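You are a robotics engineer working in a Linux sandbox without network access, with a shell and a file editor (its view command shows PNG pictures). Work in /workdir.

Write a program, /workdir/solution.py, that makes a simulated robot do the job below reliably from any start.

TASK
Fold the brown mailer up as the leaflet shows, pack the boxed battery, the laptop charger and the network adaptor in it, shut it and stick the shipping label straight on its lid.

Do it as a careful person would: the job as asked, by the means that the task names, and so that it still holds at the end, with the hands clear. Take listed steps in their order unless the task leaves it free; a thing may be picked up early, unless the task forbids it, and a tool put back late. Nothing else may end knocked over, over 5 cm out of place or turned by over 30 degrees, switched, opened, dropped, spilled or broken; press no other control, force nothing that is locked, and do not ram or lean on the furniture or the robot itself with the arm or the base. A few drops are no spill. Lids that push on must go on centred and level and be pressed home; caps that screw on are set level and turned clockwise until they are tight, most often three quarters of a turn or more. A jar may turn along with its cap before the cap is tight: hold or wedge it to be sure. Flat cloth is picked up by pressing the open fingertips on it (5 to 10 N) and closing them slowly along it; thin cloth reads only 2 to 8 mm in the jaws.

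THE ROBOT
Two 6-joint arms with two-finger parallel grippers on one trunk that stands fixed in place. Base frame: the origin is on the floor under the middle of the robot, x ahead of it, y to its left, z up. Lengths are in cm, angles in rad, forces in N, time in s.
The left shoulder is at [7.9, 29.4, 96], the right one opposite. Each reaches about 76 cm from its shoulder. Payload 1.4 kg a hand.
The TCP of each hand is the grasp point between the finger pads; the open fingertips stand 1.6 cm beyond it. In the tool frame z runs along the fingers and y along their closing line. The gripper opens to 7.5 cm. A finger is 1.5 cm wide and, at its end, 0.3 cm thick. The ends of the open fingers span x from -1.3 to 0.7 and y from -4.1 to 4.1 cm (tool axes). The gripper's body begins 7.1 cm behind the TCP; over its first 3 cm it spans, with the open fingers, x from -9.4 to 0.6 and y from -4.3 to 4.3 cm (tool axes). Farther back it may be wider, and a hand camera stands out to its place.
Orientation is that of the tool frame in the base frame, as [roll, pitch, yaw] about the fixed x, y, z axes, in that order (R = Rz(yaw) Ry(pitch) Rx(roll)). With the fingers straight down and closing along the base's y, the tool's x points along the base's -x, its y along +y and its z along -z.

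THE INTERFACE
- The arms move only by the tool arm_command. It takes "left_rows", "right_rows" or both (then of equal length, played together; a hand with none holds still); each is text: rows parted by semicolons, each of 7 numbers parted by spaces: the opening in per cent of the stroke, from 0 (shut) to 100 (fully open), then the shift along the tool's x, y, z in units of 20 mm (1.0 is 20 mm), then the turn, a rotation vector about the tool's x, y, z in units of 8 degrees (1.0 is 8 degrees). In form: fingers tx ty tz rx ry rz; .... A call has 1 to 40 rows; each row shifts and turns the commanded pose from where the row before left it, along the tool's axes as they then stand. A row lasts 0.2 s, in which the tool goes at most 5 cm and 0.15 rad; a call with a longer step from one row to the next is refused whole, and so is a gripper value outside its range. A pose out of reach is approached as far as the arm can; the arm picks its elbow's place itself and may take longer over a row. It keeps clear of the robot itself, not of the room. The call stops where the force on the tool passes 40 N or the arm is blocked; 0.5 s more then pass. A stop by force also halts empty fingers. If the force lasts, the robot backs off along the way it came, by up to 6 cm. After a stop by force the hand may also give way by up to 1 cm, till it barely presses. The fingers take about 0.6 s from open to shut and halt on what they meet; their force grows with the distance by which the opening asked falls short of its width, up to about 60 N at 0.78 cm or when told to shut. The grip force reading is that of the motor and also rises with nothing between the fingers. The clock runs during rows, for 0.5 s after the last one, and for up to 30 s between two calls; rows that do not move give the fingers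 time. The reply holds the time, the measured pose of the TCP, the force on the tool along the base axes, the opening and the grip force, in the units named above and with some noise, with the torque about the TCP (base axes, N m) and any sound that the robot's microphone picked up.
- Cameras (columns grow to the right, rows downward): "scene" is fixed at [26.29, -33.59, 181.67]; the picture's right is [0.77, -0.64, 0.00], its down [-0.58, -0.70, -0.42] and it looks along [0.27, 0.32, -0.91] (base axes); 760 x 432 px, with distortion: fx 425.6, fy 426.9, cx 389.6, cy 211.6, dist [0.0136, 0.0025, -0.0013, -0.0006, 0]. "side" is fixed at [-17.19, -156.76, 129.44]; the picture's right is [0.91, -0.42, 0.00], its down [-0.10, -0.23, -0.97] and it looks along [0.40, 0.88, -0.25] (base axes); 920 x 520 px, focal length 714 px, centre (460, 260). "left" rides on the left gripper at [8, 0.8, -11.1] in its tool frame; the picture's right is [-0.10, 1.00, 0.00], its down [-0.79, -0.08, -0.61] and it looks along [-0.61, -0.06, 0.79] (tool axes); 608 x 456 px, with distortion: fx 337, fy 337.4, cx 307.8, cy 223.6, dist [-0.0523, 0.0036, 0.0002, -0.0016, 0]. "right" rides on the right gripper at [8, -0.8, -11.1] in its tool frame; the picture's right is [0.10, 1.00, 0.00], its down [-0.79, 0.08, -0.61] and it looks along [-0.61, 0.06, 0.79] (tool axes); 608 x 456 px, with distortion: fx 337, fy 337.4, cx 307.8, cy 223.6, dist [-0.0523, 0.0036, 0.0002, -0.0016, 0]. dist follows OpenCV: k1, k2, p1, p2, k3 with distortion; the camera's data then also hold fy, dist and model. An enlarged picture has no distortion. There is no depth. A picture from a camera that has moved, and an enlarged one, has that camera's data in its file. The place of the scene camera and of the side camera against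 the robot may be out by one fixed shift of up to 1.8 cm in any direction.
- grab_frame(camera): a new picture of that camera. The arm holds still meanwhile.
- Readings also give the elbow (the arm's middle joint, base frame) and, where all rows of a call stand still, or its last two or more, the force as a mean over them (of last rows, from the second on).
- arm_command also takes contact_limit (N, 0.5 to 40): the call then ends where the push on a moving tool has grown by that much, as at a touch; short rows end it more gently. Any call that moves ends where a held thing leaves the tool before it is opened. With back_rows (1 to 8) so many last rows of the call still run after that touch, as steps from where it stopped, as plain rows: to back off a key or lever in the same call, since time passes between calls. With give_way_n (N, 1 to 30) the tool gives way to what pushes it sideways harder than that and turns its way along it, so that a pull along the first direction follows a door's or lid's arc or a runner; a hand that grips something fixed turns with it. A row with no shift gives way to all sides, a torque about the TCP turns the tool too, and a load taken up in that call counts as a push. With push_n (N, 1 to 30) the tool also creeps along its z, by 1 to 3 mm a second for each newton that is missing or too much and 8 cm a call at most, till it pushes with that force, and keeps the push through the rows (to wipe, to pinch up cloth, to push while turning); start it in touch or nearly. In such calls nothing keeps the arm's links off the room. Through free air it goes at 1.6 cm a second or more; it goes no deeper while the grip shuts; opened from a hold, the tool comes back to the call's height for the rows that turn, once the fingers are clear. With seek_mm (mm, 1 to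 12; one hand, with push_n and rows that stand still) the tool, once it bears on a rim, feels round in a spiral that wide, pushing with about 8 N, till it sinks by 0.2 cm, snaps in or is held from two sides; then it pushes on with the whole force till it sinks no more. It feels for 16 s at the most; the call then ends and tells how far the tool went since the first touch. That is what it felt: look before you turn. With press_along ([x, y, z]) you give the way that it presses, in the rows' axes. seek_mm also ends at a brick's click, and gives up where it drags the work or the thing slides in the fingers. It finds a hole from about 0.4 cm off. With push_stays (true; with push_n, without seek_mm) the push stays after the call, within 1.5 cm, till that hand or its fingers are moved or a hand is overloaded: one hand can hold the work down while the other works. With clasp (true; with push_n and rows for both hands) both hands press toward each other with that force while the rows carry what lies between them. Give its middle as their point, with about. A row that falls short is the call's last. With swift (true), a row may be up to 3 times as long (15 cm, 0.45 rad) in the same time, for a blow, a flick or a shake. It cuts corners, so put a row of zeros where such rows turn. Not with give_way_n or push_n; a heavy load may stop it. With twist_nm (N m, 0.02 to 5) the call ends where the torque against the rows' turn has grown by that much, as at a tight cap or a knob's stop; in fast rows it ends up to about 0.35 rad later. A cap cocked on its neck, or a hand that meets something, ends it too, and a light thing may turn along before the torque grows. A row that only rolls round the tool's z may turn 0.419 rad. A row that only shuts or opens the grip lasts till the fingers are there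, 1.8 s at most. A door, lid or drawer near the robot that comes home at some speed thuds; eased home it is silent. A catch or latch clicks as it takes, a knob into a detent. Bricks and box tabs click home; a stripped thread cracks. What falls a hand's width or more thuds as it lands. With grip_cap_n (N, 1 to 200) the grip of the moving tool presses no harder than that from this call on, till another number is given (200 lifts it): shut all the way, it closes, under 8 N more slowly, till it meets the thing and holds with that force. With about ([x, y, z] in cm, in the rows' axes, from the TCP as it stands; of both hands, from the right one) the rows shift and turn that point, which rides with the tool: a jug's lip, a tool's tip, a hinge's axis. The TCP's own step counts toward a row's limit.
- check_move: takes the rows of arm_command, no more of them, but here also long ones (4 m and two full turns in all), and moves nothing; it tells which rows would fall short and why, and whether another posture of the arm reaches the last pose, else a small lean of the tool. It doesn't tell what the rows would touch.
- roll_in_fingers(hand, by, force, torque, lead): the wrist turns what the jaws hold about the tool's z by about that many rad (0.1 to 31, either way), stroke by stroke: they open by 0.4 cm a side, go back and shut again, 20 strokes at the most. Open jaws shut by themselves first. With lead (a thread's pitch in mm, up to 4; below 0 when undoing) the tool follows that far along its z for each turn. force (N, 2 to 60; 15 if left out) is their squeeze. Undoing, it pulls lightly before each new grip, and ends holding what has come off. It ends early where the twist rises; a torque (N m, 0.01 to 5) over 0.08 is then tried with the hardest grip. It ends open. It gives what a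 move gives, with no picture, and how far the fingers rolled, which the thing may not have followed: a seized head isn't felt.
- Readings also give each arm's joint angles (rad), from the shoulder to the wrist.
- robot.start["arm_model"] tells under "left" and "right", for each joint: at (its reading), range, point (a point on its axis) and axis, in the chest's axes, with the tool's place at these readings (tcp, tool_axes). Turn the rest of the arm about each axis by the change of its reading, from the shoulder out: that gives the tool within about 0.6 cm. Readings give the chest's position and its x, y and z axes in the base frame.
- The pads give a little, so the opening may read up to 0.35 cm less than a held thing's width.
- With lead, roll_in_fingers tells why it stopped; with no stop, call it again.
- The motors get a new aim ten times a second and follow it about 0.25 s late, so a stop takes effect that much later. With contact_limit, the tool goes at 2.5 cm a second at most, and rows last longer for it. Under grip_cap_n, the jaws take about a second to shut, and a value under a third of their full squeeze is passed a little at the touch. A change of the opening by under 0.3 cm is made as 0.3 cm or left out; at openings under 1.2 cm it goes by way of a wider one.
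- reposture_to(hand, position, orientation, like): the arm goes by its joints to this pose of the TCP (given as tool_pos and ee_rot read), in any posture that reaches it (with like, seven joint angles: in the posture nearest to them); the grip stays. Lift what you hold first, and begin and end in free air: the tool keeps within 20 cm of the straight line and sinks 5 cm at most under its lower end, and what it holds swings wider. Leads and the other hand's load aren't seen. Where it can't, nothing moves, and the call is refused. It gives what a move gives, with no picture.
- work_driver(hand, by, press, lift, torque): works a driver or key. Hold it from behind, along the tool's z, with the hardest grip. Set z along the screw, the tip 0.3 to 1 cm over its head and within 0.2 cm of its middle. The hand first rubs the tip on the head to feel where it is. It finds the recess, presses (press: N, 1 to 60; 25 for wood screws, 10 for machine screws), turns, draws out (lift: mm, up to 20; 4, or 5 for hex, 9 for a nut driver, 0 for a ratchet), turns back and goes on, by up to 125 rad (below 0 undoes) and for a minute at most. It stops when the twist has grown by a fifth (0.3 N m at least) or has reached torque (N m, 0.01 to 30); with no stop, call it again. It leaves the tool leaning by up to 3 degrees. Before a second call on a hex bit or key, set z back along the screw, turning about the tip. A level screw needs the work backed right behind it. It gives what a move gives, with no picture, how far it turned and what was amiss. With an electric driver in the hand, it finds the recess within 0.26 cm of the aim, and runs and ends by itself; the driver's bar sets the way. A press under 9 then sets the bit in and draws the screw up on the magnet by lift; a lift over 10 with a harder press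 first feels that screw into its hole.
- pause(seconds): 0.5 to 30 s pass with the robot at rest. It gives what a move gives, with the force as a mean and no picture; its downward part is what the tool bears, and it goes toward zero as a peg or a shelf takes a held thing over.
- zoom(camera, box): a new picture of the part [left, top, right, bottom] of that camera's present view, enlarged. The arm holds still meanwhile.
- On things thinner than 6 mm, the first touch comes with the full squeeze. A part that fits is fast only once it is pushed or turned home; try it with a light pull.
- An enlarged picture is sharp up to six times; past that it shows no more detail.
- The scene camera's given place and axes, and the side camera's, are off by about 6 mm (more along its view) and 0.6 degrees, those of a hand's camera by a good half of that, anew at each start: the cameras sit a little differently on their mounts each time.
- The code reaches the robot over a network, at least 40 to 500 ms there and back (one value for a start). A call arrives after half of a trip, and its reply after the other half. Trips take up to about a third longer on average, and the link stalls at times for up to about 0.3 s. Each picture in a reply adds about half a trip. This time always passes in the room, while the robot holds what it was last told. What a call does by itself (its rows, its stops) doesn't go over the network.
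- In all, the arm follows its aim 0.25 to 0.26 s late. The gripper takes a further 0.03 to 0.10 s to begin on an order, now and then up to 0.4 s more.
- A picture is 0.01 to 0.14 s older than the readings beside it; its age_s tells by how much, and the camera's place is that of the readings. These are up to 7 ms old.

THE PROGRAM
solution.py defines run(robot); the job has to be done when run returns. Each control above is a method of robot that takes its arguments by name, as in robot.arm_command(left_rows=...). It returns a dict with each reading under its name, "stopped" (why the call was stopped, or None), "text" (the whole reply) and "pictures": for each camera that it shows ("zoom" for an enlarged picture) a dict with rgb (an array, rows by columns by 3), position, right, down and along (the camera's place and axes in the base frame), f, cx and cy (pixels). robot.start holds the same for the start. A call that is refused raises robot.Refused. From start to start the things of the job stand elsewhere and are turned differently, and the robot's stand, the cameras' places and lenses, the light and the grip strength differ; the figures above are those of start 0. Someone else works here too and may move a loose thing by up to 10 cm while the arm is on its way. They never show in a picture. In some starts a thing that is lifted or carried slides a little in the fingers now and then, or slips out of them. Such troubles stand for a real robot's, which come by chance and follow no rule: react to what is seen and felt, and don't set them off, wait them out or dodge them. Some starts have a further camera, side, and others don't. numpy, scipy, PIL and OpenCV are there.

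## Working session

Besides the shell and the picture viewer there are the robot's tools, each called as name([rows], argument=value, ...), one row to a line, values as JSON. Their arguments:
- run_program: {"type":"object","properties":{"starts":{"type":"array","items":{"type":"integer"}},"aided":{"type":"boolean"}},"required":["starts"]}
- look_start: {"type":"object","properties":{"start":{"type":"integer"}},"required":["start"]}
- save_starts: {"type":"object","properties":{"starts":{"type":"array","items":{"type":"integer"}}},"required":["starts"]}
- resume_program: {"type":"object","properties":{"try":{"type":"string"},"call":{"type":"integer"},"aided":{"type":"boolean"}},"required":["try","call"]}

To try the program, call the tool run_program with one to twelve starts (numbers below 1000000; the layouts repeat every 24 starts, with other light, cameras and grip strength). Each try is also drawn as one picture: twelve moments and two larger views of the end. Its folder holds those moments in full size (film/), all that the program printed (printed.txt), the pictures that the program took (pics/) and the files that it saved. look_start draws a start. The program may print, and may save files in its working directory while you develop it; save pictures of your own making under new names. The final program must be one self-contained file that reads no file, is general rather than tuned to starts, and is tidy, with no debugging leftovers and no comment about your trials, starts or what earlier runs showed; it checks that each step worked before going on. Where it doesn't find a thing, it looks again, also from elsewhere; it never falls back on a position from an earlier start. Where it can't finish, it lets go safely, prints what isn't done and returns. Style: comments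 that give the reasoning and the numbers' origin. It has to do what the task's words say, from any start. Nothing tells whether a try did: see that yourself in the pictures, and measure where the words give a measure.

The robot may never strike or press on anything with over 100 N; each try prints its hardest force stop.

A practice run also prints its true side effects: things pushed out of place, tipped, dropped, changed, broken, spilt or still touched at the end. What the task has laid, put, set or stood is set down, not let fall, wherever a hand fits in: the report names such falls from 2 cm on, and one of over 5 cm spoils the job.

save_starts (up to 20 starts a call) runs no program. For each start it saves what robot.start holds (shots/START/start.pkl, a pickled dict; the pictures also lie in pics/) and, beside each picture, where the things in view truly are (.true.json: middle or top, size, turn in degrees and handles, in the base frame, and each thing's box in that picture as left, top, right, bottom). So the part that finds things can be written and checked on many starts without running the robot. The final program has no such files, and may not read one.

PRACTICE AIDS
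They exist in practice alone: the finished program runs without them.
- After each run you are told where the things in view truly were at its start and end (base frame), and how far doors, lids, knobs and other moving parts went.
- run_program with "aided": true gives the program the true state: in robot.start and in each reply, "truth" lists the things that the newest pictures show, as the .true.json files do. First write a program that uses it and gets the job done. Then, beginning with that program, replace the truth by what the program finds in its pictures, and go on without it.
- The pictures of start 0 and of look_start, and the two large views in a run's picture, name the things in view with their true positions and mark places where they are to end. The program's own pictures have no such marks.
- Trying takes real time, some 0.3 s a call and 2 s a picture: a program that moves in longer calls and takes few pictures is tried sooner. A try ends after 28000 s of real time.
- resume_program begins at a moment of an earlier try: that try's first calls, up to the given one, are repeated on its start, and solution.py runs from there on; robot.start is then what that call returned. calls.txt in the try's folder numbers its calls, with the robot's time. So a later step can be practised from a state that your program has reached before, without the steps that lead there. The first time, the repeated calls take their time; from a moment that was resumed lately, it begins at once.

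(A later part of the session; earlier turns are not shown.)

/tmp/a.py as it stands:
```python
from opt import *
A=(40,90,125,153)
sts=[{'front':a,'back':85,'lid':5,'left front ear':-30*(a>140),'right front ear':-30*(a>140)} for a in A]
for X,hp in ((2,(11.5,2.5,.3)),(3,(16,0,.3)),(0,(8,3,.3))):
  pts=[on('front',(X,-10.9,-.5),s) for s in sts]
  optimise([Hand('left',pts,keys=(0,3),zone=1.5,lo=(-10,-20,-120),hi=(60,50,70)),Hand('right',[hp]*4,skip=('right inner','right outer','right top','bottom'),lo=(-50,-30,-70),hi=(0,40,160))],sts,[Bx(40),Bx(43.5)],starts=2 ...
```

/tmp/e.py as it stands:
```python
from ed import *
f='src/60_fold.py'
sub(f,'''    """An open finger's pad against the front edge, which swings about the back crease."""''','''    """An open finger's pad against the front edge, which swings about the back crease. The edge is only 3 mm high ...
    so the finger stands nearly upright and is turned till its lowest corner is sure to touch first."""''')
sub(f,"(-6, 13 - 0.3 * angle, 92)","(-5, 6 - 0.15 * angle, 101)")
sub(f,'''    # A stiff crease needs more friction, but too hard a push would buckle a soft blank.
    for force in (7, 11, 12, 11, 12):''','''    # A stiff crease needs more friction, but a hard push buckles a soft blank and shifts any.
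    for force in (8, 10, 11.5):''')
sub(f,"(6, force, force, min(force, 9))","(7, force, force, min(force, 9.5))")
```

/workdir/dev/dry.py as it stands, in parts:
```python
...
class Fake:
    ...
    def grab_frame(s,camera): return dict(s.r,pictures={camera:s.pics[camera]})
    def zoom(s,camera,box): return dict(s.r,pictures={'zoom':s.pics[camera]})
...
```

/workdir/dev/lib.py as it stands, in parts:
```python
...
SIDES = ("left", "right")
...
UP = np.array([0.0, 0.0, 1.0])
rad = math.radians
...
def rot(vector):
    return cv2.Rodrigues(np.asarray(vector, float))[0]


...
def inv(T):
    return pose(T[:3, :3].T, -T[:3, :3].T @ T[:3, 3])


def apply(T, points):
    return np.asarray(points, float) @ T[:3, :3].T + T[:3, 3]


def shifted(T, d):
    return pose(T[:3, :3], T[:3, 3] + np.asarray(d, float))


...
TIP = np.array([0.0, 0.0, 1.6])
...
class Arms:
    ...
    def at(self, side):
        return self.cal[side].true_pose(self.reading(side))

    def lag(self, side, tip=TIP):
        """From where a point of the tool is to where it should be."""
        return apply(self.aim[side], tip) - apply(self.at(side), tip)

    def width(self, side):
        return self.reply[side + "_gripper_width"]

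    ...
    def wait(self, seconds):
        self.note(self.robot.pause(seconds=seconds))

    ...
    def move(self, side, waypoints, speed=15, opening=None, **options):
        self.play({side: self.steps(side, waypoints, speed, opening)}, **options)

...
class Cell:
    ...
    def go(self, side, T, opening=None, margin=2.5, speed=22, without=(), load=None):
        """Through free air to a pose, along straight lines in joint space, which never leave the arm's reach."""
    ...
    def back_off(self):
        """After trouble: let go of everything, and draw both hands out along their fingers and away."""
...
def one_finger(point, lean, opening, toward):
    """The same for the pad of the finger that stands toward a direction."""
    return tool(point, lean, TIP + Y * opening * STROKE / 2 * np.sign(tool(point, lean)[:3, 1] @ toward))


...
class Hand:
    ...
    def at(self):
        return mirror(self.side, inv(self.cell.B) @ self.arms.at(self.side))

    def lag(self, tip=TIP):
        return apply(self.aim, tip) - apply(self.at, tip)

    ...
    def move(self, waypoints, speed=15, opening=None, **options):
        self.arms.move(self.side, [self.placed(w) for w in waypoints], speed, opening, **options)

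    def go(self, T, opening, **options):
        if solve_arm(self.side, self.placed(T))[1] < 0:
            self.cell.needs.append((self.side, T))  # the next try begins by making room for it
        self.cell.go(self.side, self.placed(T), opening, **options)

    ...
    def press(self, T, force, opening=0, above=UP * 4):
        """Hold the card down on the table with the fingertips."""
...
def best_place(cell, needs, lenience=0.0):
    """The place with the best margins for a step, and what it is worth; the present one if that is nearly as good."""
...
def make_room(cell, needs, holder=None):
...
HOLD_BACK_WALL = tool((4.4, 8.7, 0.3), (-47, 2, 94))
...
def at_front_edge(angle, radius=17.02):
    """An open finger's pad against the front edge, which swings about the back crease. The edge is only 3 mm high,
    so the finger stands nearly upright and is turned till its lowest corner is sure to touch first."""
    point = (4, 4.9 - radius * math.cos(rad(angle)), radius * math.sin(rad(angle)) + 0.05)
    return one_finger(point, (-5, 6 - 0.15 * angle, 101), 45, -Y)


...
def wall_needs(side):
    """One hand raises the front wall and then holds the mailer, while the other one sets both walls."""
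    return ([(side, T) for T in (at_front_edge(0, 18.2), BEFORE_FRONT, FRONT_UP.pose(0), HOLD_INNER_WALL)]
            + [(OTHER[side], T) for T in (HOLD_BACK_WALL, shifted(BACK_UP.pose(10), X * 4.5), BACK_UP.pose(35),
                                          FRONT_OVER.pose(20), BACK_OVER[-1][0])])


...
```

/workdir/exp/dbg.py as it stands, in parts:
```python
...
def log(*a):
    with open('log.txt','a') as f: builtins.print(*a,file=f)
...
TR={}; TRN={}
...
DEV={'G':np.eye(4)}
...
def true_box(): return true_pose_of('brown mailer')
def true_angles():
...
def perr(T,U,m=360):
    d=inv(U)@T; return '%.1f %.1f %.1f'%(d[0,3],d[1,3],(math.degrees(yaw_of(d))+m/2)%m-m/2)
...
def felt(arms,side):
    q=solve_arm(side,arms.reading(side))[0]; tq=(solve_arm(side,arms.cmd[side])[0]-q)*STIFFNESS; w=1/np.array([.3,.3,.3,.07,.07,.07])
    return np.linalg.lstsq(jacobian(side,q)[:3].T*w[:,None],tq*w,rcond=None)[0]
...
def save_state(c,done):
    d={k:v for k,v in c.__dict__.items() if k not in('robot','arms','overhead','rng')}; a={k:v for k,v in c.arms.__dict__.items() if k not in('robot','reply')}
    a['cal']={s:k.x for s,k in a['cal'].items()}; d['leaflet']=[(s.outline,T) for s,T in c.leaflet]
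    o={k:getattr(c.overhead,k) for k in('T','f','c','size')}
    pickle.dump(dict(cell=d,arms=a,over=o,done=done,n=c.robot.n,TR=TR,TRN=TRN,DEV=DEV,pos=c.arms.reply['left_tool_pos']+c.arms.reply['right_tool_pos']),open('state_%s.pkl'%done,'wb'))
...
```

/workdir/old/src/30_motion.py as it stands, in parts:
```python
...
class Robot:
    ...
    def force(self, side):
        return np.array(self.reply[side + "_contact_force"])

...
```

```bash
cd /workdir; cat dev/x.sh exp/r.py exp/dbg.py exp/a.py build.py; cat /tmp/trial.py; ls runs/144_start14 runs/144_start9
```

```text
#!/bin/bash
cd /workdir; python3 - <<P
open('/tmp/l4.py','w').write('open_text=%r\n'%open('/tmp/trial.py').read())
P
e=$1; shift; python3 build.py exp/dbg.py exp/trk.py exp/a.py exp/$e.py /tmp/l4.py "$@"
def d_x(c): exec(open_text,dict(globals(),c=c))
STEPS_DEV=[('ready',d_ready),('walls',fold_walls),('ears',fold_in_ears),('ends',fold_ends),('pack',d_pack),('close',close_up),('label',d_label)]
def run(robot):
    done=next(iter(RESUME)).split(':')[1]
    steps_run(robot,[(done,None),('x',d_x)])
import pickle,base64,builtins,time,traceback,zlib
np.set_printoptions(precision=1,suppress=True,linewidth=220)
def log(*a):
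    with open('log.txt','a') as f: builtins.print(*a,file=f)
def print(*a): builtins.print(*a); log('PRINT',*a)
RESUME={}
TR={}; TRN={}
NAMES={'battery':'boxed battery','charger':'laptop charger','adaptor':'network adaptor','label':'shipping label'}
LONG={n:{'front':'front wall','back':'back wall','flap':'tuck flap'}.get(n,n.replace('outer','outer wall').replace('inner','inner wall').replace(' top',' wall top').replace('wing','lid wing')) for n in CREASES}
class Counting:
    def __init__(s,robot): s._r=robot; s.n=0; s.start=robot.start; s.Refused=robot.Refused; s.pics=0; s.note(robot.start)
    def note(s,r):
        for t in r.get('truth',()):
            n=t['name'].replace('brown mailer ',''); TR[n]=t; TRN[n]=s.n
    def __getattr__(s,name):
        f=getattr(s._r,name)
        def g(**k):
            r=f(**k); s.n+=1; s.note(r); s.pics+=name in('zoom','grab_frame'); s.last=r
            m=re.search('heard[^\n]*',r['text'])
            if m: log('   ',s.n,m.group(0)[:40])
            if r.get('stopped') and 'left the tool' not in r['stopped']: log('   STOP',s.n,r['stopped'][:110])
            m=re.search('[^\n]*short[^\n]*',r['text'])
            if m: log('   SHORT',s.n,m.group(0)[:160])
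            return r
        return g
DEV={'G':np.eye(4)}
def true_pose_of(n,z=74.):
    t=TR[NAMES.get(n,n)]; return DEV['G']@flat_pose(*t['centre'][:2],rad(t['yaw']),z)
def true_box(): return true_pose_of('brown mailer')
def true_angles():
    A={n:TR[LONG[n]]['now'] for n in CREASES if LONG[n] in TR}; Bt=inv(DEV['G'])@true_box()
    for w,sg in (('front',-1),('back',1)):
        best=TRN.get(LONG[w],-1)
        for sd,k in (('left',-1),('right',1)):
            n='%s %s ear'%(sd,w)
            if TRN.get(n,-1)>best and TRN[n]==TRN['brown mailer']:
                best=TRN[n]; a=np.array(TR[n]['axis'])@Bt[:3,:3]*(-k)*sg; A[w]=math.degrees(math.atan2(a[2],a[1]*sg))
        if w=='back' and TRN.get('lid',-1)>best and TRN['lid']==TRN['brown mailer']:
            p=apply(inv(Bt),TR['lid']['pivot']); A[w]=math.degrees(math.atan2(p[2]-.15,p[1]-4.9))
    return A
def perr(T,U,m=360):
    d=inv(U)@T; return '%.1f %.1f %.1f'%(d[0,3],d[1,3],(math.degrees(yaw_of(d))+m/2)%m-m/2)
def pp(T): return '%.1f %.1f %.0f'%(T[0,3],T[1,3],math.degrees(yaw_of(T)))
def short(n): return 'T' if n=='bottom' else ''.join(w[0] for w in n.split())+('l' if n=='flap' else '')
def angs(A): return ' '.join('%s%.0f'%(short(n),v) for n,v in A.items() if abs(v)>2)
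def felt(arms,side):
    q=solve_arm(side,arms.reading(side))[0]; tq=(solve_arm(side,arms.cmd[side])[0]-q)*STIFFNESS; w=1/np.array([.3,.3,.3,.07,.07,.07])
    return np.linalg.lstsq(jacobian(side,q)[:3].T*w[:,None],tq*w,rcond=None)[0]
def say(hand,tag='',tip=TIP):
    c,side=hand.cell,hand.side; a=c.arms; Rb=c.B[:3,:3]*((1,1,1) if side=='right' else (-1,1,1)); A=true_angles() if TR else {}
    if TR and DEV.get('peek',0): c.robot.grab_frame(camera='scene'); A=true_angles()
    log('   ',tag,side[0],apply(hand.at,tip),'lag',hand.lag(tip),'F',(felt(a,side)@Rb).round(),'w%.2f'%a.width(side),*(['|',perr(true_box(),c.B),TR['brown mailer']['tilt'] or '',angs(A)] if TR and DEV.get('peek',0) else []))
def note(*a): log('  ',*a)
def signature(r): return (round(r['clock'],1),)+tuple(np.round(r['left_tool_pos'],1))
def save_state(c,done):
    d={k:v for k,v in c.__dict__.items() if k not in('robot','arms','overhead','rng')}; a={k:v for k,v in c.arms.__dict__.items() if k not in('robot','reply')}
    a['cal']={s:k.x for s,k in a['cal'].items()}; d['leaflet']=[(s.outline,T) for s,T in c.leaflet]
    o={k:getattr(c.overhead,k) for k in('T','f','c','size')}
    pickle.dump(dict(cell=d,arms=a,over=o,done=done,n=c.robot.n,TR=TR,TRN=TRN,DEV=DEV,pos=c.arms.reply['left_tool_pos']+c.arms.reply['right_tool_pos']),open('state_%s.pkl'%done,'wb'))
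def steps_run(robot,steps,dev={}):
    robot=Counting(robot); first=0; names=[n for n,_ in steps]
    pos=np.array(robot.start.get('left_tool_pos',[0]*3)+robot.start.get('right_tool_pos',[0]*3))
    sts=[pickle.loads(zlib.decompress(base64.b64decode(b))) for b in RESUME.values()] if robot.start.get('clock',1)>0.5 else []
    if sts:
        st=min(sts,key=lambda s:np.abs(pos-s['pos']).sum()); c=Cell.__new__(Cell); c.__dict__.update(st['cell']); c.robot=robot; [c.__dict__.setdefault(k,v) for k,v in dict(needs=[],packed=[],locked=[],pinched="front",pinching=None,holding=None).items()]; c.rng=np.random.default_rng(0)
        c.leaflet=[(Slab(o,30),T) for o,T in c.leaflet]; c.overhead=View.__new__(View); c.overhead.__dict__.update(st['over'])
        a=c.arms=Arms.__new__(Arms); a.__dict__.update(st['arms']); a.astray=set(); a.robot=robot; a.reply=robot.start; a.cal={s:Calibration(s,x) for s,x in a.cal.items()}
        robot.n=st['n']; TR.update(st['TR']); TRN.update(st['TRN']); DEV.update(st['DEV']); first=names.index(st['done'])+1
    else: c=Cell(robot)
    DEV['t0']=time.process_time(); DEV.update(dev)
    for n,f in steps[first:]:
        try: f(c)
        except Exception as e:
            log('FAIL',n,repr(e) if isinstance(e,Trouble) else traceback.format_exc()[-700:]); break
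        c.arms.wait(.5); save_state(c,n)
        log('==',n,'n%d t%.0f p%d cpu%.0f'%(robot.n,c.arms.reply['clock'],robot.pics,time.process_time()-DEV['t0']),pp(c.B),'')
    return c
def d_cal_old(c):
    look_round(c); e=calibrate(c); log('  cal max',round(max(np.median(x) for x in e),2),len(e))
    if TR:
        DEV['G']=c.B@inv(true_box()); log('  gauge',perr(c.B,inv(DEV['G'])@c.B))
    v=c.look_down(); find_table(c,v); L=find_label(c.look_down(square_round(c.label,14)),c.label[:2,3],5); c.label=c.label if L is None else L
    for n in ITEM_SIZES: locate(c,n)
    if TR: log('  edge %.1f'%c.table[0],*['%s %s;'%(n[0],perr(T,true_pose_of(n),180)) for n,T in c.items.items()],perr(c.label,true_pose_of('label')))
def d_ready(c):
    get_ready(c)
    if TR:
        DEV['G']=c.B@inv(true_box())
        log('  edge %.1f'%c.table[0],*['%s %s;'%(n[0],perr(T,true_pose_of(n),180)) for n,T in c.items.items()],perr(c.label,true_pose_of('label')))
def d_pack(c):
    pack_all(c)
    if TR: log('  packed',*map(item_in_box,ITEM_SIZES))
def d_label(c):
    try: stick_label(c)
    finally:
        t=TR.get('shipping label')
        if t: log('  label',apply(inv(true_box())@DEV['G'],t['centre']),'%.1f'%(t['yaw']-TR['brown mailer']['yaw']),t['tilt'],np.array(t['foot_top_z'])-74)
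def run(robot):
    steps_run(robot,[('ready',d_ready),('walls',fold_walls),('ears',fold_in_ears),('ends',fold_ends),('pack',d_pack),('close',close_up),('label',d_label)],dict(peek=0))
import sys,glob,base64,pickle,zlib,ast,re
txt=''.join(open(p).read() for p in sorted(glob.glob('/workdir/src/*.py')))
open('/workdir/dev/lib.py','w').write(txt)
DEBUG={'say','note','audit','audit_item','audit_label'}
def strip(txt):
    def dbg(n):
        if isinstance(n,ast.Expr):
            v=n.value.elt if isinstance(n.value,ast.ListComp) else n.value
            return isinstance(v,ast.Call) and isinstance(v.func,ast.Name) and v.func.id in DEBUG
        return isinstance(n,ast.If) and not n.orelse and all(map(dbg,n.body))
    lines=txt.split('\n'); drop=set()
    for n in ast.walk(ast.parse(txt)):
        if dbg(n): drop|=set(range(n.lineno-1,n.end_lineno))
    lines=[l for i,l in enumerate(lines) if i not in drop]
    for n in ast.walk(ast.parse('\n'.join(lines))):
        if isinstance(n,ast.ExceptHandler) and n.name and not any(isinstance(m,ast.Name) and m.id==n.name for m in ast.walk(n)):
            lines[n.lineno-1]=lines[n.lineno-1].replace(' as '+n.name,'')
    return '\n'.join(lines)
if len(sys.argv)==1: txt=strip(txt)
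for e in sys.argv[1:]:
    if ':' in e:
        r,s=e.split(':'); r,*k=r.split('.'); d=glob.glob('/workdir/runs/%03d_start%s'%(int(r),k[0] if k else '*'))[0]; b=open(f'{d}/state_{s}.pkl','rb').read()
        txt+='\nRESUME[%r]=%r\n'%(e,base64.b64encode(zlib.compress(b))); print('resume',d.split('/')[-1],'call',pickle.loads(b)['n'])
    else: txt+='\n\n'+open(e).read()
open('/workdir/solution.py','w').write(txt); compile(txt,'s','exec')
hand = Hand(c, max(SIDES, key=lambda side: best_place(c, wall_needs(side))[1]))
make_room(c, wall_needs(hand.side)); c.back_off()
holder=hand.other
holder.press(HOLD_BACK_WALL, 20); holder.move([(HOLD_BACK_WALL, (0, -4, -21))])
log('n',c.robot.n,hand.side)
dy=0
def edge(angle,lean,radius=17.02):
    point = (4, 4.9+dy - radius * math.cos(rad(angle)), radius * math.sin(rad(angle)) + 0.05)
    return one_finger(point, lean, 45, -Y)
first=True
for lean in [(-6,13,92),(-6,8,100),(-6,3,104),(-3,5,100),(-6,-3,104),(-10,3,104),(-4,5,115),(6,5,78),(-4,-8,104),(0,5,90)]:
  out=[]
  for N in (5,8,11):
    before=edge(0,lean,18.2); E=edge(0,lean)
    if first: hand.go(shifted(before, UP * 3), 45, margin=1.5); first=False
    hand.move([shifted(before,UP*3),before, (before, -8 * UP), (before, -8 * UP),(E, (0, 2, -7)), (E, (0, N, -6)),(E, (0, N, -6))], 4)
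    l0=hand.lag()
    if np.linalg.norm(l0)<1.8:
        hand.move([(E, (0, N, -3)),(edge(3,lean),(0,N,2)),(edge(7,lean),(0,N,2))]+[(edge(7,lean),(0,N,2))]*5,12)
    l1=hand.lag(); ok=np.linalg.norm(l1)<1.8
    out.append('%.1f %s'%(l0[1],'OK %.1f'%l1[1] if ok else 'slip'))
    hand.move([edge(7,lean),edge(7,lean,18.5)] if ok else [shifted(hand.aim,UP*3)],8)
    if ok: dy=0.5*dy+0.5*(dy-l1[1]-0.2)
  log(lean,out,'%.1f'%dy)
runs/144_start14:
calls.txt
film
film.png
ins_0088.pkl
ins_0122.pkl
ins_0131.pkl
ins_0161.pkl
ins_0166.pkl
ins_0180.pkl
ins_0211.pkl
ins_0216.pkl
ins_0230.pkl
ins_0261.pkl
ins_0270.pkl
log.txt
pics
printed.txt
solution.py
state_ready.pkl

runs/144_start9:
calls.txt
film
film.png
ins_0092.pkl
ins_0141.pkl
ins_0150.pkl
ins_0183.pkl
ins_0192.pkl
ins_0226.pkl
ins_0235.pkl
ins_0268.pkl
ins_0277.pkl
log.txt
pick_0069.pkl
pick_0100.pkl
pics
printed.txt
solution.py
state_ready.pkl
```

```bash
cd /workdir; for s in 14 9; do echo == $s; grep -n -E "edge|a21|a45|slip|again" runs/144_start$s/log.txt | cut -c1-190 | head -24; done
```

```text
== 14
1:  edge 25.3 b -0.4 -0.0 -0.3; a -0.4 -0.0 -1.3; c -0.6 -0.5 -0.7; -0.4 -0.4 0.2
10:    edge r [  3.8 -10.7  -0. ] lag [-0.2  0.2  0.3] F [ 0.  7. -1.] w3.46
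11:    a21 r [ 3.1 -6.4  6.5] lag [ 0.6 -2.9 -0.3] F [-0.  3.  2.] w3.40
12:   slip
13:    edge r [  3.7 -10.6  -0. ] lag [-0.1  0.1  0.3] F [ 0.  7. -1.] w3.46
14:    a21 r [ 1.9 -3.1  7.9] lag [ 1.8 -6.2 -1.6] F [ 1. -0.  2.] w3.40
15:   slip
16:    edge r [  3.6 -10.3   0. ] lag [ 0.1 -0.2  0.2] F [ 0.  6. -1.] w3.45
17:    a21 r [ 1.9 -2.5  8.4] lag [ 1.8 -6.8 -2.1] F [ 0.  1. -0.] w3.40
18:   slip
19:   again raise the front wall the front edge slips off the finger
22:    edge r [  3.7 -10.6   0. ] lag [-0.   0.1  0.2] F [ 0.  7. -1.] w3.46
23:    a21 r [ 2.8 -6.1  6.7] lag [ 0.9 -3.2 -0.4] F [0. 3. 2.] w3.40
24:   slip
25:    edge r [  3.7 -10.6   0. ] lag [-0.   0.1  0.2] F [ 0.  7. -1.] w3.45
26:    a21 r [ 2.1 -3.3  8.2] lag [ 1.6 -6.  -2. ] F [ 0.  2. -0.] w3.40
27:   slip
28:    edge r [ 3.5 -9.9  0. ] lag [ 0.2 -0.5  0.2] F [ 0.  6. -0.] w3.45
29:    a21 r [ 1.9 -2.3  8.5] lag [ 1.8 -7.1 -2.2] F [0. 1. 1.] w3.40
30:   slip
31:   again raise the front wall the front edge slips off the finger
41:    edge r [  3.6 -10.6   0.1] lag [0.1 0.1 0.2] F [ 0.  7. -2.] w3.46
42:    a21 r [ 3.7 -9.5  5.4] lag [-0.   0.2  0.9] F [0. 7. 4.] w3.47
43:    a45 r [ 2.7 -0.9 12.2] lag [ 1.  -4.6 -0.1] F [ 0. -0.  1.] w3.40
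== 9
1:  edge 24.3 b -0.2 -0.2 0.6; a -0.0 0.1 -0.5; c 0.7 0.2 2.0; -0.6 0.3 1.5
17:    edge l [  3.7 -10.    0.1] lag [-0.  -0.5  0.1] F [-0.  5. -1.] w3.31
18:    a21 l [ 1.9 -4.1  7.7] lag [ 1.8 -5.2 -1.5] F [1. 0. 1.] w3.28
19:   slip
20:    edge l [ 2.8 -7.5  0.9] lag [ 0.9 -2.9 -0.7] F [ 0.  2. -0.] w3.28
21:   slip
22:    edge l [ 2.4 -6.3  1.5] lag [ 1.3 -4.2 -1.2] F [ 0.  0. -0.] w3.28
23:   slip
24:   again raise the front wall the front edge slips off the finger
27:    edge l [  3.8 -10.    0.1] lag [-0.1 -0.5  0.2] F [-0.  5. -0.] w3.44
28:    a21 l [ 3.1 -6.7  6.2] lag [ 0.6 -2.7  0. ] F [-0.  3.  4.] w3.40
29:   slip
30:    edge l [ 3.7 -9.9  0.2] lag [-0.1 -0.6  0. ] F [-0.  6. -1.] w3.46
31:    a21 l [ 2. -3.  8.] lag [ 1.7 -6.4 -1.7] F [ 1. -0.  2.] w3.40
32:   slip
33:    edge l [ 2.4 -6.4  1.4] lag [ 1.3 -4.1 -1.1] F [0. 1. 0.] w3.40
34:   slip
35:   again raise the front wall the front edge slips off the finger
38:    edge l [  3.8 -10.    0.1] lag [-0.1 -0.5  0.2] F [-0.  6. -0.] w3.42
39:    a21 l [ 3.2 -6.7  6.4] lag [ 0.5 -2.7 -0.2] F [-0.  3.  3.] w3.37
40:   slip
41:    edge l [ 3.7 -9.9  0.1] lag [-0.  -0.5  0.1] F [ 0.  5. -1.] w3.42
42:    a21 l [ 1.7 -2.7  8.2] lag [ 2.  -6.7 -1.9] F [ 1. -1.  2.] w3.37
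43:   slip
```

```bash
cd /workdir; cat > /tmp/trial.py <<'E'
hand = Hand(c, max(SIDES, key=lambda side: best_place(c, wall_needs(side))[1]))
make_room(c, wall_needs(hand.side)); c.back_off()
holder=hand.other
holder.press(HOLD_BACK_WALL, 20); holder.move([(HOLD_BACK_WALL, (0, -4, -21))])
before = at_front_edge(0, 18.2)
hand.go(shifted(before, UP * 3), 45, margin=1.5)
c.arms.wait(.5); DEV['side']=hand.side; save_state(c,'pre'); log('n',c.robot.n,hand.side)
def peek(tag):
    r=c.robot.grab_frame(camera='scene'); A=true_angles(); t=TR['brown mailer']
    f=apply(inv(true_box())@c.B,apply(hand.at,TIP+Y*c.arms.width(hand.side)/2*np.sign(hand.at[:3,1]@-Y)))
    log(tag,'t%.1f'%r['clock'],'finger %.2f %.2f %.2f'%tuple(f),'F',(felt(c.arms,hand.side)@c.B[:3,:3]).round(1),'tilt',t['tilt'],{k:A[k] for k in('front','back') if k in A},perr(true_box(),c.B))
def rising(angle, force): return at_front_edge(angle), rot(-X * rad(angle)) @ (0, force, 2)
hand.move([before, (before, -8 * UP), (before, -8 * UP)], 4); peek('down')
hand.move([(at_front_edge(0), (0, 2, -7)), (at_front_edge(0), (0, 7, -6)), (at_front_edge(0), (0, 7, -3))], 3); peek('edge')
log(TR['brown mailer'],TR.get('front wall'))
for a in (2,4,7,10,13,16,20):
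    hand.move([rising(a,8)],6); peek('a%d'%a)
    if np.linalg.norm(hand.lag())>2: break
    if a in(4,10):
        for _ in range(2): c.arms.wait(2); peek(' wait')
E
dev/x.sh r 144.14:ready
```

```text
resume 144_start14 call 74
```

resume_program(try="144_start14", call=74, aided=true)

```text
start 14: the program ran to its end; ended at 172 s after 21 calls; force stops 0; side effects: sp box is still touched; sp box back is still touched; picture: runs/145_start14/film.png
truly, at the start (base frame, cm): brown mailer middle [47.6, 2.0, 74.1], turned -120.0 degrees; boxed battery middle [52.0, 40.3, 74.8], turned 109.0 degrees; brown mailer inside top [47.9, 1.8, 74.3], turned -120.0 degrees; laptop charger middle [31.2, 43.1, 75.1], turned 69.0 degrees; network adaptor middle [36.7, -32.8, 74.8], turned -91.0 degrees; shipping label middle [56.2, -30.5, 81.5], turned -108.0 degrees; brown mailer right front ear middle [34.3, -4.4, 74.1], turned to -0.0 degrees (shut 90.0, open 0.0); brown mailer right wall top middle [38.7, -13.7, 74.1], turned to 0.0 degrees (shut 90.0, open 0.0); brown mailer right outer wall middle [40.7, -10.2, 74.1], turned to -0.0 degrees (shut 90.0, open 0.0); brown mailer right inner wall middle [36.8, -17.0, 74.1], turned to 0.0 degrees (shut 90.0, open 0.0); brown mailer left front ear middle [46.3, 16.7, 74.1], turned to -0.0 degrees (shut 90.0, open 0.0); brown mailer front wall middle [40.2, 6.2, 74.1], turned to -0.0 degrees (shut 90.0, open 0.0); brown mailer right back ear middle [48.9, -12.7, 74.1], turned to 0.0 degrees (shut 90.0, open 0.0); brown mailer left outer wall middle [54.5, 14.1, 74.1], turned to -0.0 degrees (shut 90.0, open 0.0); brown mailer left wall top middle [56.5, 17.6, 74.1], turned to 0.0 degrees (shut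 90.0, open 0.0); brown mailer left inner wall middle [58.4, 21.0, 74.1], turned to 0.0 degrees (shut 90.0, open 0.0)
truly, at the end (base frame, cm): brown mailer middle [41.4, -2.4, 74.2], turned -89.0 degrees; boxed battery middle [52.0, 40.3, 74.8], turned 109.0 degrees; brown mailer inside top [41.8, -2.4, 74.3], turned -89.0 degrees; laptop charger middle [31.2, 43.1, 75.1], turned 69.0 degrees; network adaptor middle [36.7, -32.8, 74.8], turned -91.0 degrees; shipping label middle [56.2, -30.5, 81.5], turned -108.0 degrees; brown mailer front wall middle [32.9, -2.5, 74.2], turned to -0.0 degrees (shut 90.0, open 0.0); brown mailer back wall middle [50.0, -2.3, 74.1], turned to 0.0 degrees (shut 90.0, open 0.0); brown mailer left back ear middle [49.6, 9.9, 74.2], turned to 0.1 degrees (shut 90.0, open 0.0); brown mailer right front ear middle [33.2, -14.6, 74.2], turned to 0.0 degrees (shut 90.0, open 0.0); brown mailer left outer wall middle [41.2, 11.6, 74.2], turned to 0.0 degrees (shut 90.0, open 0.0); brown mailer lid middle [58.4, -2.1, 74.2], turned to 0.0 degrees (shut 90.0, open 0.0); brown mailer left lid wing middle [58.1, 9.7, 74.2], turned to 0.0 degrees (shut 90.0, open 0.0); brown mailer left wall top middle [41.2, 15.6, 74.2], turned to 0.0 degrees (shut 90.0, open 0.0); brown mailer left front ear middle [32.9, 9.7, 74.2], turned to 0.0 degrees (shut 90.0, open 0.0); brown mailer right outer wall middle [41.6, -16.4, 74.2], turned to -0.0 degrees (shut 90.0, open 0.0)
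truly, parts that move: brown mailer right front ear turns from 90 (shut) to 0 (open) degrees: -0 at the start, -0 to -0 on the way, 0 at the end; brown mailer right wall top turns from 90 (shut) to 0 (open) degrees: 0 at the start, 0 to 0 on the way, 0 at the end; brown mailer right outer wall turns from 90 (shut) to 0 (open) degrees: -0 at the start, -0 to -0 on the way, -0 at the end; brown mailer right inner wall turns from 90 (shut) to 0 (open) degrees: 0 at the start, 0 to 0 on the way, 0 at the end; brown mailer left front ear turns from 90 (shut) to 0 (open) degrees: -0 at the start, -0 to -0 on the way, 0 at the end; brown mailer front wall turns from 90 (shut) to 0 (open) degrees: -0 at the start, -0 to -0 on the way, -0 at the end; brown mailer right back ear turns from 90 (shut) to 0 (open) degrees: 0 at the start, 0 to 0.1 on the way, 0.1 at the end; brown mailer left outer wall turns from 90 (shut) to 0 (open) degrees: -0 at the start, -0 to -0 on the way, 0 at the end
```

```bash
cd /workdir; cat runs/$(ls runs | tail -1)/log.txt | cut -c1-700
```

```text
   place 47.2 1.8 -119 -> 40.5 -2.5 -82 2.9
   slide 14 14 4.2
    down l [13.1 12.7  0.5] lag [-0.2 -0.2 -0.4] F [-0.  1. -7.] w0.00
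    down r [12.6 12.8 -0.1] lag [ 0.3 -0.3  0.2] F [ 0. -0. -5.] w0.00
    slid l [13.  13.1  0.3] lag [-0.1 -0.6 -0.2] F [ 1. -4. -4.] w0.00
    slid r [11.  13.6  0.2] lag [ 1.9 -1.  -0.1] F [-1.  1. -3.] w0.00
  see 88 moved 0.3 0.9 -6.7 
n 93 right
FAIL x Traceback (most recent call last):
  File "solution.py", line 2721, in steps_run
    try: f(c)
         ~^^^
  File "solution.py", line 2781, in d_x
    def d_x(c): exec(open_text,dict(globals(),c=c))
                ~~~~^^^^^^^^^^^^^^^^^^^^^^^^^^^^^^^
  File "<string>", line 13, in <module>
  File "<string>", line 11, in peek
KeyError: 'clock'
```

```bash
cd /workdir; cat > /tmp/head.py <<'E'
hand=Hand(c,DEV['side']); holder=hand.other; before = at_front_edge(0, 18.2)
def peek(tag):
    r=c.robot.grab_frame(camera='scene'); A=true_angles(); t=TR['brown mailer']
    f=apply(inv(true_box())@c.B,apply(hand.at,TIP+Y*c.arms.width(hand.side)/2*np.sign(hand.at[:3,1]@-Y)))
    log(tag,'t%.1f'%c.arms.reply['clock'],'finger %.2f %.2f %.2f'%tuple(f),'F',(felt(c.arms,hand.side)@c.B[:3,:3]).round(1),'tilt',t['tilt'],'z%.2f'%(t['centre'][2]-74),{k:round(A[k],1) for k in('front','back') if k in A},perr(true_box(),c.B))
def rising(angle, force): return at_front_edge(angle), rot(-X * rad(angle)) @ (0, force, 2)
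E
cat /tmp/head.py - > /tmp/trial.py <<'E'
hand.move([before, (before, -8 * UP), (before, -8 * UP)], 4); peek('down')
hand.move([(at_front_edge(0), (0, 2, -7)), (at_front_edge(0), (0, 7, -6)), (at_front_edge(0), (0, 7, -3))], 3); peek('edge')
log(TR['brown mailer'],TR.get('front wall'))
for a in (2,4,7,10,13,16,20):
    hand.move([rising(a,8)],6); peek('a%d'%a)
    if np.linalg.norm(hand.lag())>2: break
    if a in(4,10):
        for _ in range(2): c.arms.wait(2); peek(' wait')
E
dev/x.sh r 145.14:pre
```

```text
resume 145_start14 call 93
```

resume_program(try="145_start14", call=93, aided=true)

```text
start 14: the program ran to its end; ended at 192 s after 27 calls; force stops 0; side effects: sp box is still touched; sp box back is still touched; picture: runs/146_start14/film.png
truly, at the start (base frame, cm): brown mailer middle [47.6, 2.0, 74.1], turned -120.0 degrees; boxed battery middle [52.0, 40.3, 74.8], turned 109.0 degrees; brown mailer inside top [47.9, 1.8, 74.3], turned -120.0 degrees; laptop charger middle [31.2, 43.1, 75.1], turned 69.0 degrees; network adaptor middle [36.7, -32.8, 74.8], turned -91.0 degrees; shipping label middle [56.2, -30.5, 81.5], turned -108.0 degrees; brown mailer right front ear middle [34.3, -4.4, 74.1], turned to -0.0 degrees (shut 90.0, open 0.0); brown mailer right wall top middle [38.7, -13.7, 74.1], turned to 0.0 degrees (shut 90.0, open 0.0); brown mailer right outer wall middle [40.7, -10.2, 74.1], turned to -0.0 degrees (shut 90.0, open 0.0); brown mailer right inner wall middle [36.8, -17.0, 74.1], turned to 0.0 degrees (shut 90.0, open 0.0); brown mailer left front ear middle [46.3, 16.7, 74.1], turned to -0.0 degrees (shut 90.0, open 0.0); brown mailer front wall middle [40.2, 6.2, 74.1], turned to -0.0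 degrees (shut 90.0, open 0.0); brown mailer right back ear middle [48.9, -12.7, 74.1], turned to 0.0 degrees (shut 90.0, open 0.0); brown mailer left outer wall middle [54.5, 14.1, 74.1], turned to -0.0 degrees (shut 90.0, open 0.0); brown mailer left wall top middle [56.5, 17.6, 74.1], turned to 0.0 degrees (shut 90.0, open 0.0); brown mailer left inner wall middle [58.4, 21.0, 74.1], turned to 0.0 degrees (shut 90.0, open 0.0)
truly, at the end (base frame, cm): brown mailer middle [41.6, -2.5, 74.2], turned -88.0 degrees; boxed battery middle [52.0, 40.3, 74.8], turned 109.0 degrees; brown mailer inside top [42.0, -2.5, 74.3], turned -88.0 degrees; laptop charger middle [31.2, 43.1, 75.1], turned 69.0 degrees; network adaptor middle [36.7, -32.8, 74.8], turned -91.0 degrees; shipping label middle [56.2, -30.5, 81.5], turned -108.0 degrees; brown mailer back wall middle [50.2, -2.2, 74.1], turned to 0.3 degrees (shut 90.0, open 0.0); brown mailer left back ear middle [49.6, 10.0, 74.2], turned to 0.1 degrees (shut 90.0, open 0.0); brown mailer front wall middle [33.1, -2.8, 74.2], turned to -0.7 degrees (shut 90.0, open 0.0); brown mailer left outer wall middle [41.1, 11.5, 74.2], turned to 0.0 degrees (shut 90.0, open 0.0); brown mailer lid middle [58.6, -1.9, 74.2], turned to 0.3 degrees (shut 90.0, open 0.0); brown mailer right front ear middle [33.7, -14.9, 74.2], turned to -0.1 degrees (shut 90.0, open 0.0); brown mailer left lid wing middle [58.0, 10.0, 74.2], turned to 0.0 degrees (shut 90.0, open 0.0); brown mailer left wall top middle [41.0, 15.5, 74.2], turned to -0.1 degrees (shut 90.0, open 0.0); brown mailer right outer wall middle [42.2, -16.5, 74.2], turned to 0.0 degrees (shut 90.0, open 0.0); brown mailer left front ear middle [32.8, 9.4, 74.2], turned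 to -0.1 degrees (shut 90.0, open 0.0)
truly, parts that move: brown mailer right front ear turns from 90 (shut) to 0 (open) degrees: -0 at the start, -0.1 to -0 on the way, -0.1 at the end; brown mailer right wall top turns from 90 (shut) to 0 (open) degrees: 0 at the start, 0 to 0 on the way, 0 at the end; brown mailer right outer wall turns from 90 (shut) to 0 (open) degrees: -0 at the start, -0 to 2 on the way, 0 at the end; brown mailer right inner wall turns from 90 (shut) to 0 (open) degrees: 0 at the start, 0 to 0 on the way, 0 at the end; brown mailer left front ear turns from 90 (shut) to 0 (open) degrees: -0 at the start, -0.1 to -0 on the way, -0.1 at the end; brown mailer front wall turns from 90 (shut) to 0 (open) degrees: -0 at the start, -0.7 to 8 on the way, -0.7 at the end; brown mailer right back ear turns from 90 (shut) to 0 (open) degrees: 0 at the start, 0 to 0.1 on the way, 0.1 at the end; brown mailer left outer wall turns from 90 (shut) to 0 (open) degrees: -0 at the start, -0 to 2.3 on the way, 0 at the end
```

```bash
cd /workdir; cat runs/$(ls runs | tail -1)/log.txt | cut -c1-700
```

```text
down t172.0 finger 4.07 -13.11 -0.30 F [ 0.  -0.4 -5.5] tilt 0 z0.20 {'front': -0.0, 'back': 0.0} 0.0 -0.3 0.5
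edge t174.1 finger 3.97 -12.09 -0.21 F [ 0.2  6.9 -1.4] tilt 0 z0.20 {'front': -0.0, 'back': 0.0} 0.0 -0.3 0.5
{'name': 'brown mailer', 'centre': [41.4, -2.4, 74.2], 'size': [20.6, 9.8, 0.3], 'yaw': -89.0, 'tilt': 0, 'foot_top_z': [74.0, 74.3]} {'name': 'brown mailer front wall', 'centre': [32.9, -2.5, 74.2], 'moves': 'turns', 'axis': [-0.01, 1.0, 0.0], 'pivot': [36.5, -2.5, 74.2], 'now': -0.0, 'shut_open': [90.0, 0.0]}
a2 t175.1 finger 3.80 -12.05 0.31 F [-0.2  7.3  4. ] tilt 1 z0.20 {'front': 1.1, 'back': 1.1} 0.0 -0.1 1.5
a4 t176.0 finger 3.75 -12.01 1.00 F [-0.3  7.5  3. ] tilt 3 z0.40 {'front': 2.7, 'back': 2.7} 0.1 -0.1 1.5
 wait t178.7 finger 3.76 -12.01 0.99 F [-0.3  7.4  3.1] tilt 3 z0.40 {'front': 2.7, 'back': 2.7} 0.1 -0.1 1.5
 wait t181.3 finger 3.76 -12.00 0.99 F [-0.3  7.4  3.1] tilt 3 z0.40 {'front': 2.8, 'back': 2.7} 0.1 -0.1 1.5
a7 t182.2 finger 3.79 -11.97 1.83 F [-0.4  7.4  2.9] tilt 5 z0.60 {'front': 4.4, 'back': 4.8} 0.1 -0.0 1.5
a10 t183.1 finger 3.80 -11.84 2.70 F [-0.4  7.5  2.5] tilt 7 z0.70 {'front': 6.0, 'back': 7.1} 0.1 -0.0 1.5
 wait t185.7 finger 3.81 -11.84 2.69 F [-0.4  7.5  2.6] tilt 7 z0.80 {'front': 6.0, 'back': 7.1} 0.1 -0.0 1.5
 wait t188.4 finger 3.81 -11.83 2.70 F [-0.4  7.5  2.5] tilt 7 z0.80 {'front': 6.0, 'back': 7.1} 0.1 -0.0 1.5
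a13 t189.3 finger 3.82 -11.65 3.47 F [-0.5  7.4  2.5] tilt 9 z0.90 {'front': 7.0, 'back': 9.3} 0.1 -0.0 1.5
a16 t190.2 finger 3.81 -11.56 4.22 F [-0.1  7.2  3. ] tilt 11 z1.10 {'front': 8.0, 'back': 11.5} 0.1 0.1 1.5
a20 t191.1 finger 2.49 -6.35 6.67 F [0.3 1.3 1.5] tilt 0 z0.20 {'front': -0.7, 'back': 0.3} 0.1 -0.1 1.5
== x n120 t192 p13 cpu0 41.4 -2.7 -89 
```

```bash
cd /workdir; cat >> /tmp/head.py <<'E'
c.robot.grab_frame(camera='scene'); OFF=inv(true_box())@c.B
def edge(angle,lean,radius=17.02,opening=45):
    point = (4, 4.9 - radius * math.cos(rad(angle)), radius * math.sin(rad(angle)) + 0.05)
    return one_finger(point, lean, opening, -Y)
def trial(tag,lean,force,top=26,N0=7):
    c.robot.grab_frame(camera='scene'); A=true_angles()
    if TR['brown mailer']['tilt']<2: c.B=true_box()@OFF
    b=edge(0,lean(0),18.2); E=edge(0,lean(0))
    hand.move([shifted(b,UP*3)],10); hand.move([b,(b,-8*UP),(b,-8*UP),(E,(0,2,-7)),(E,(0,N0,-6)),(E,(0,N0,-3))],4)
    last=-1; l0=hand.lag()
    for a in range(0,top+1,2):
        if a: hand.move([(edge(a,lean(a)),rot(-X*rad(a))@(0,force(a),2))],6)
        if np.linalg.norm(hand.lag()*(1,1,0))>1.3: break
        last=a; z=hand.lag()
    log(tag,'from T%s f%.1f'%(TR['brown mailer']['tilt'],A['front']),'edge lag',l0,'held to',last,z if last>=0 else '')
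    if last==top: peek('  top'); hand.move([(edge(a,lean(a)),rot(-X*rad(a))@(0,force(a),0)) for a in range(top,3,-4)]+[edge(4,lean(4),18.5)],8)
    else: hand.move([shifted(hand.aim,UP*3)],8)
E
cat /tmp/head.py - > /tmp/trial.py <<'E'
base=lambda a:(-5,6-.15*a,101)
trial('base8',base,lambda a:8)
trial('base6',base,lambda a:6)
trial('base4.5',base,lambda a:4.5)
trial('follow',lambda a:(-5,6-a,101),lambda a:7)
trial('under',lambda a:(-5,6+1.5*a,101),lambda a:7)
trial('line',lambda a:(np.interp(a,(2,8),(-5,0)),6,np.interp(a,(2,8),(101,90))),lambda a:7)
trial('corner',lambda a:(-5,6,np.interp(a,(2,12),(101,125))),lambda a:7)
trial('base8',base,lambda a:8)
E
dev/x.sh r 145.14:pre
```

```text
resume 145_start14 call 93
```

resume_program(try="145_start14", call=93, aided=true)

```text
start 14: the program ran to its end; ended at 268 s after 92 calls; force stops 0; side effects: sp box is still touched; picture: runs/147_start14/film.png
truly, at the start (base frame, cm): brown mailer middle [47.6, 2.0, 74.1], turned -120.0 degrees; boxed battery middle [52.0, 40.3, 74.8], turned 109.0 degrees; brown mailer inside top [47.9, 1.8, 74.3], turned -120.0 degrees; laptop charger middle [31.2, 43.1, 75.1], turned 69.0 degrees; network adaptor middle [36.7, -32.8, 74.8], turned -91.0 degrees; shipping label middle [56.2, -30.5, 81.5], turned -108.0 degrees; brown mailer right front ear middle [34.3, -4.4, 74.1], turned to -0.0 degrees (shut 90.0, open 0.0); brown mailer right wall top middle [38.7, -13.7, 74.1], turned to 0.0 degrees (shut 90.0, open 0.0); brown mailer right outer wall middle [40.7, -10.2, 74.1], turned to -0.0 degrees (shut 90.0, open 0.0); brown mailer right inner wall middle [36.8, -17.0, 74.1], turned to 0.0 degrees (shut 90.0, open 0.0); brown mailer left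 front ear middle [46.3, 16.7, 74.1], turned to -0.0 degrees (shut 90.0, open 0.0); brown mailer front wall middle [40.2, 6.2, 74.1], turned to -0.0 degrees (shut 90.0, open 0.0); brown mailer right back ear middle [48.9, -12.7, 74.1], turned to 0.0 degrees (shut 90.0, open 0.0); brown mailer left outer wall middle [54.5, 14.1, 74.1], turned to -0.0 degrees (shut 90.0, open 0.0); brown mailer left wall top middle [56.5, 17.6, 74.1], turned to 0.0 degrees (shut 90.0, open 0.0); brown mailer left inner wall middle [58.4, 21.0, 74.1], turned to 0.0 degrees (shut 90.0, open 0.0)
truly, at the end (base frame, cm): brown mailer middle [42.6, -2.9, 74.1], turned -83.0 degrees; boxed battery middle [52.0, 40.3, 74.8], turned 109.0 degrees; brown mailer inside top [43.0, -2.8, 74.3], turned -83.0 degrees; laptop charger middle [31.2, 43.1, 75.1], turned 69.0 degrees; network adaptor middle [36.7, -32.8, 74.8], turned -91.0 degrees; shipping label middle [56.2, -30.5, 81.5], turned -108.0 degrees; brown mailer front wall middle [34.1, -3.9, 74.2], turned to 0.9 degrees (shut 90.0, open 0.0); brown mailer back wall middle [51.1, -1.8, 74.1], turned to 0.0 degrees (shut 90.0, open 0.0); brown mailer left back ear middle [49.4, 10.3, 74.2], turned to 0.5 degrees (shut 90.0, open 0.0); brown mailer left outer wall middle [40.8, 11.0, 74.2], turned to 0.3 degrees (shut 90.0, open 0.0); brown mailer right front ear middle [35.8, -16.0, 74.2], turned to 0.1 degrees (shut 90.0, open 0.0); brown mailer left wall top middle [40.3, 15.0, 74.2], turned to -0.2 degrees (shut 90.0, open 0.0); brown mailer lid middle [59.4, -0.7, 74.2], turned to 0.1 degrees (shut 90.0, open 0.0); brown mailer left lid wing middle [57.8, 11.1, 74.2], turned to 0.1 degrees (shut 90.0, open 0.0); brown mailer left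 front ear middle [32.7, 8.1, 74.2], turned to 0.1 degrees (shut 90.0, open 0.0); brown mailer right outer wall middle [44.4, -16.7, 74.2], turned to 0.2 degrees (shut 90.0, open 0.0)
truly, parts that move: brown mailer right front ear turns from 90 (shut) to 0 (open) degrees: -0 at the start, -0.1 to 0.1 on the way, 0.1 at the end; brown mailer right wall top turns from 90 (shut) to 0 (open) degrees: 0 at the start, 0 to 0 on the way, 0 at the end; brown mailer right outer wall turns from 90 (shut) to 0 (open) degrees: -0 at the start, -0 to 2 on the way, 0.2 at the end; brown mailer right inner wall turns from 90 (shut) to 0 (open) degrees: 0 at the start, 0 to 0 on the way, 0 at the end; brown mailer left front ear turns from 90 (shut) to 0 (open) degrees: -0 at the start, -0.1 to 0.1 on the way, 0.1 at the end; brown mailer front wall turns from 90 (shut) to 0 (open) degrees: -0 at the start, -0.5 to 8 on the way, 0.9 at the end; brown mailer right back ear turns from 90 (shut) to 0 (open) degrees: 0 at the start, 0 to 0 on the way, 0 at the end; brown mailer left outer wall turns from 90 (shut) to 0 (open) degrees: -0 at the start, -0 to 2.4 on the way, 0.3 at the end
```

```bash
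cd /workdir; cat runs/$(ls runs | tail -1)/log.txt | cut -c1-300
```

```text
base8 from T0 f-0.0 edge lag [-0.1  0.2  0.2] held to 18 [-0.2 -0.6  0.3]
base6 from T0 f-0.5 edge lag [-0.1  0.2  0.3] held to 16 [-0.   0.3  0.6]
base4.5 from T0 f-0.5 edge lag [0.  0.2 0.3] held to 14 [0.1 0.3 0.6]
follow from T0 f-0.0 edge lag [0.1 0.2 0.2] held to 12 [-0.  -0.1  0. ]
under from T0 f-0.1 edge lag [-0.   0.2  0.3] held to 10 [-0.1  0.   0.4]
line from T0 f0.1 edge lag [0.1 0.2 0.3] held to 16 [-0.  -0.   0.7]
corner from T0 f-0.3 edge lag [-0.2  0.3  0.3] held to 12 [-0.4  0.3  0.6]
base8 from T0 f0.0 edge lag [0.  0.2 0.3] held to 2 [-0.1 -0.1  0.5]
== x n185 t268 p9 cpu1 42.3 -3.0 -84 
```

```bash
cd /workdir; cat >> /tmp/head.py <<'E'
def close_look():
    p=np.array([0,c.arms.width(hand.side)/2*np.sign((c.arms.at(hand.side)[:3,1])@(c.B[:3,:3]@-Y)),1.5])-(8,0.8 if hand.side=='left' else -0.8,-11.1)
    s=1 if hand.side=='right' else -1
    u=307.8+337*(p@(.1*s,1,0))/(p@(-.61,.06*s,.79)); v=223.6+337*(p@(-.79,.08*s,-.61))/(p@(-.61,.06*s,.79))
    c.robot.zoom(camera=hand.side,box=[u-45,v-34,u+45,v+34])
E
cat /tmp/head.py - > /tmp/trial.py <<'E'
hand.move([before, (before, -8 * UP), (before, -8 * UP)], 4); close_look()
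hand.move([(at_front_edge(0), (0, 2, -7)), (at_front_edge(0), (0, 7, -6)), (at_front_edge(0), (0, 7, -3))], 3); peek('edge'); close_look()
for a in (5,10,14,17):
    hand.move([rising(a,8)],6); peek('a%d'%a); close_look()
    if np.linalg.norm(hand.lag())>2: break
hand.move([rising(10,8)],6); peek('back')
for N in (8,6,4,3,2,1,0,-1):
    hand.move([rising(10,N)]*2,6); peek('N%d'%N)
    if TR['brown mailer']['tilt']<2: break
E
dev/x.sh r 145.14:pre
```

```text
resume 145_start14 call 93
```

resume_program(try="145_start14", call=93, aided=true)

```text
start 14: the program ran to its end; ended at 185 s after 29 calls; force stops 0; side effects: sp box is still touched; sp box back is still touched; picture: runs/148_start14/film.png
truly, at the start (base frame, cm): brown mailer middle [47.6, 2.0, 74.1], turned -120.0 degrees; boxed battery middle [52.0, 40.3, 74.8], turned 109.0 degrees; brown mailer inside top [47.9, 1.8, 74.3], turned -120.0 degrees; laptop charger middle [31.2, 43.1, 75.1], turned 69.0 degrees; network adaptor middle [36.7, -32.8, 74.8], turned -91.0 degrees; shipping label middle [56.2, -30.5, 81.5], turned -108.0 degrees; brown mailer right front ear middle [34.3, -4.4, 74.1], turned to -0.0 degrees (shut 90.0, open 0.0); brown mailer right wall top middle [38.7, -13.7, 74.1], turned to 0.0 degrees (shut 90.0, open 0.0); brown mailer right outer wall middle [40.7, -10.2, 74.1], turned to -0.0 degrees (shut 90.0, open 0.0); brown mailer right inner wall middle [36.8, -17.0, 74.1], turned to 0.0 degrees (shut 90.0, open 0.0); brown mailer left front ear middle [46.3, 16.7, 74.1], turned to -0.0 degrees (shut 90.0, open 0.0); brown mailer front wall middle [40.2, 6.2, 74.1], turned to -0.0 degrees (shut 90.0, open 0.0); brown mailer right back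 ear middle [48.9, -12.7, 74.1], turned to 0.0 degrees (shut 90.0, open 0.0); brown mailer left outer wall middle [54.5, 14.1, 74.1], turned to -0.0 degrees (shut 90.0, open 0.0); brown mailer left wall top middle [56.5, 17.6, 74.1], turned to 0.0 degrees (shut 90.0, open 0.0); brown mailer left inner wall middle [58.4, 21.0, 74.1], turned to 0.0 degrees (shut 90.0, open 0.0)
truly, at the end (base frame, cm): brown mailer middle [41.6, -2.5, 74.2], turned -88.0 degrees; boxed battery middle [52.0, 40.3, 74.8], turned 109.0 degrees; brown mailer inside top [42.0, -2.5, 74.3], turned -88.0 degrees; laptop charger middle [31.2, 43.1, 75.1], turned 69.0 degrees; network adaptor middle [36.7, -32.8, 74.8], turned -91.0 degrees; shipping label middle [56.2, -30.5, 81.5], turned -108.0 degrees; brown mailer front wall middle [33.1, -2.7, 74.2], turned to -0.1 degrees (shut 90.0, open 0.0); brown mailer back wall middle [50.2, -2.2, 74.1], turned to 0.0 degrees (shut 90.0, open 0.0); brown mailer left back ear middle [49.6, 9.9, 74.2], turned to 0.1 degrees (shut 90.0, open 0.0); brown mailer left outer wall middle [41.2, 11.5, 74.2], turned to 0.1 degrees (shut 90.0, open 0.0); brown mailer right front ear middle [33.6, -14.9, 74.2], turned to -0.0 degrees (shut 90.0, open 0.0); brown mailer lid middle [58.5, -1.9, 74.2], turned to 0.3 degrees (shut 90.0, open 0.0); brown mailer left lid wing middle [58.0, 9.9, 74.2], turned to 0.0 degrees (shut 90.0, open 0.0); brown mailer left wall top middle [41.0, 15.5, 74.2], turned to -0.0 degrees (shut 90.0, open 0.0); brown mailer right outer wall middle [42.0, -16.5, 74.2], turned to 0.0 degrees (shut 90.0, open 0.0); brown mailer left front ear middle [32.8, 9.4, 74.2], turned to -0.0 degrees (shut 90.0, open 0.0)
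truly, parts that move: brown mailer right front ear turns from 90 (shut) to 0 (open) degrees: -0 at the start, -0 to -0 on the way, -0 at the end; brown mailer right wall top turns from 90 (shut) to 0 (open) degrees: 0 at the start, 0 to 0 on the way, 0 at the end; brown mailer right outer wall turns from 90 (shut) to 0 (open) degrees: -0 at the start, -0 to 2.1 on the way, 0 at the end; brown mailer right inner wall turns from 90 (shut) to 0 (open) degrees: 0 at the start, 0 to 0 on the way, 0 at the end; brown mailer left front ear turns from 90 (shut) to 0 (open) degrees: -0 at the start, -0 to -0 on the way, -0 at the end; brown mailer front wall turns from 90 (shut) to 0 (open) degrees: -0 at the start, -0.1 to 8.8 on the way, -0.1 at the end; brown mailer right back ear turns from 90 (shut) to 0 (open) degrees: 0 at the start, 0 to 0 on the way, 0 at the end; brown mailer left outer wall turns from 90 (shut) to 0 (open) degrees: -0 at the start, -0 to 2.4 on the way, 0.1 at the end
```

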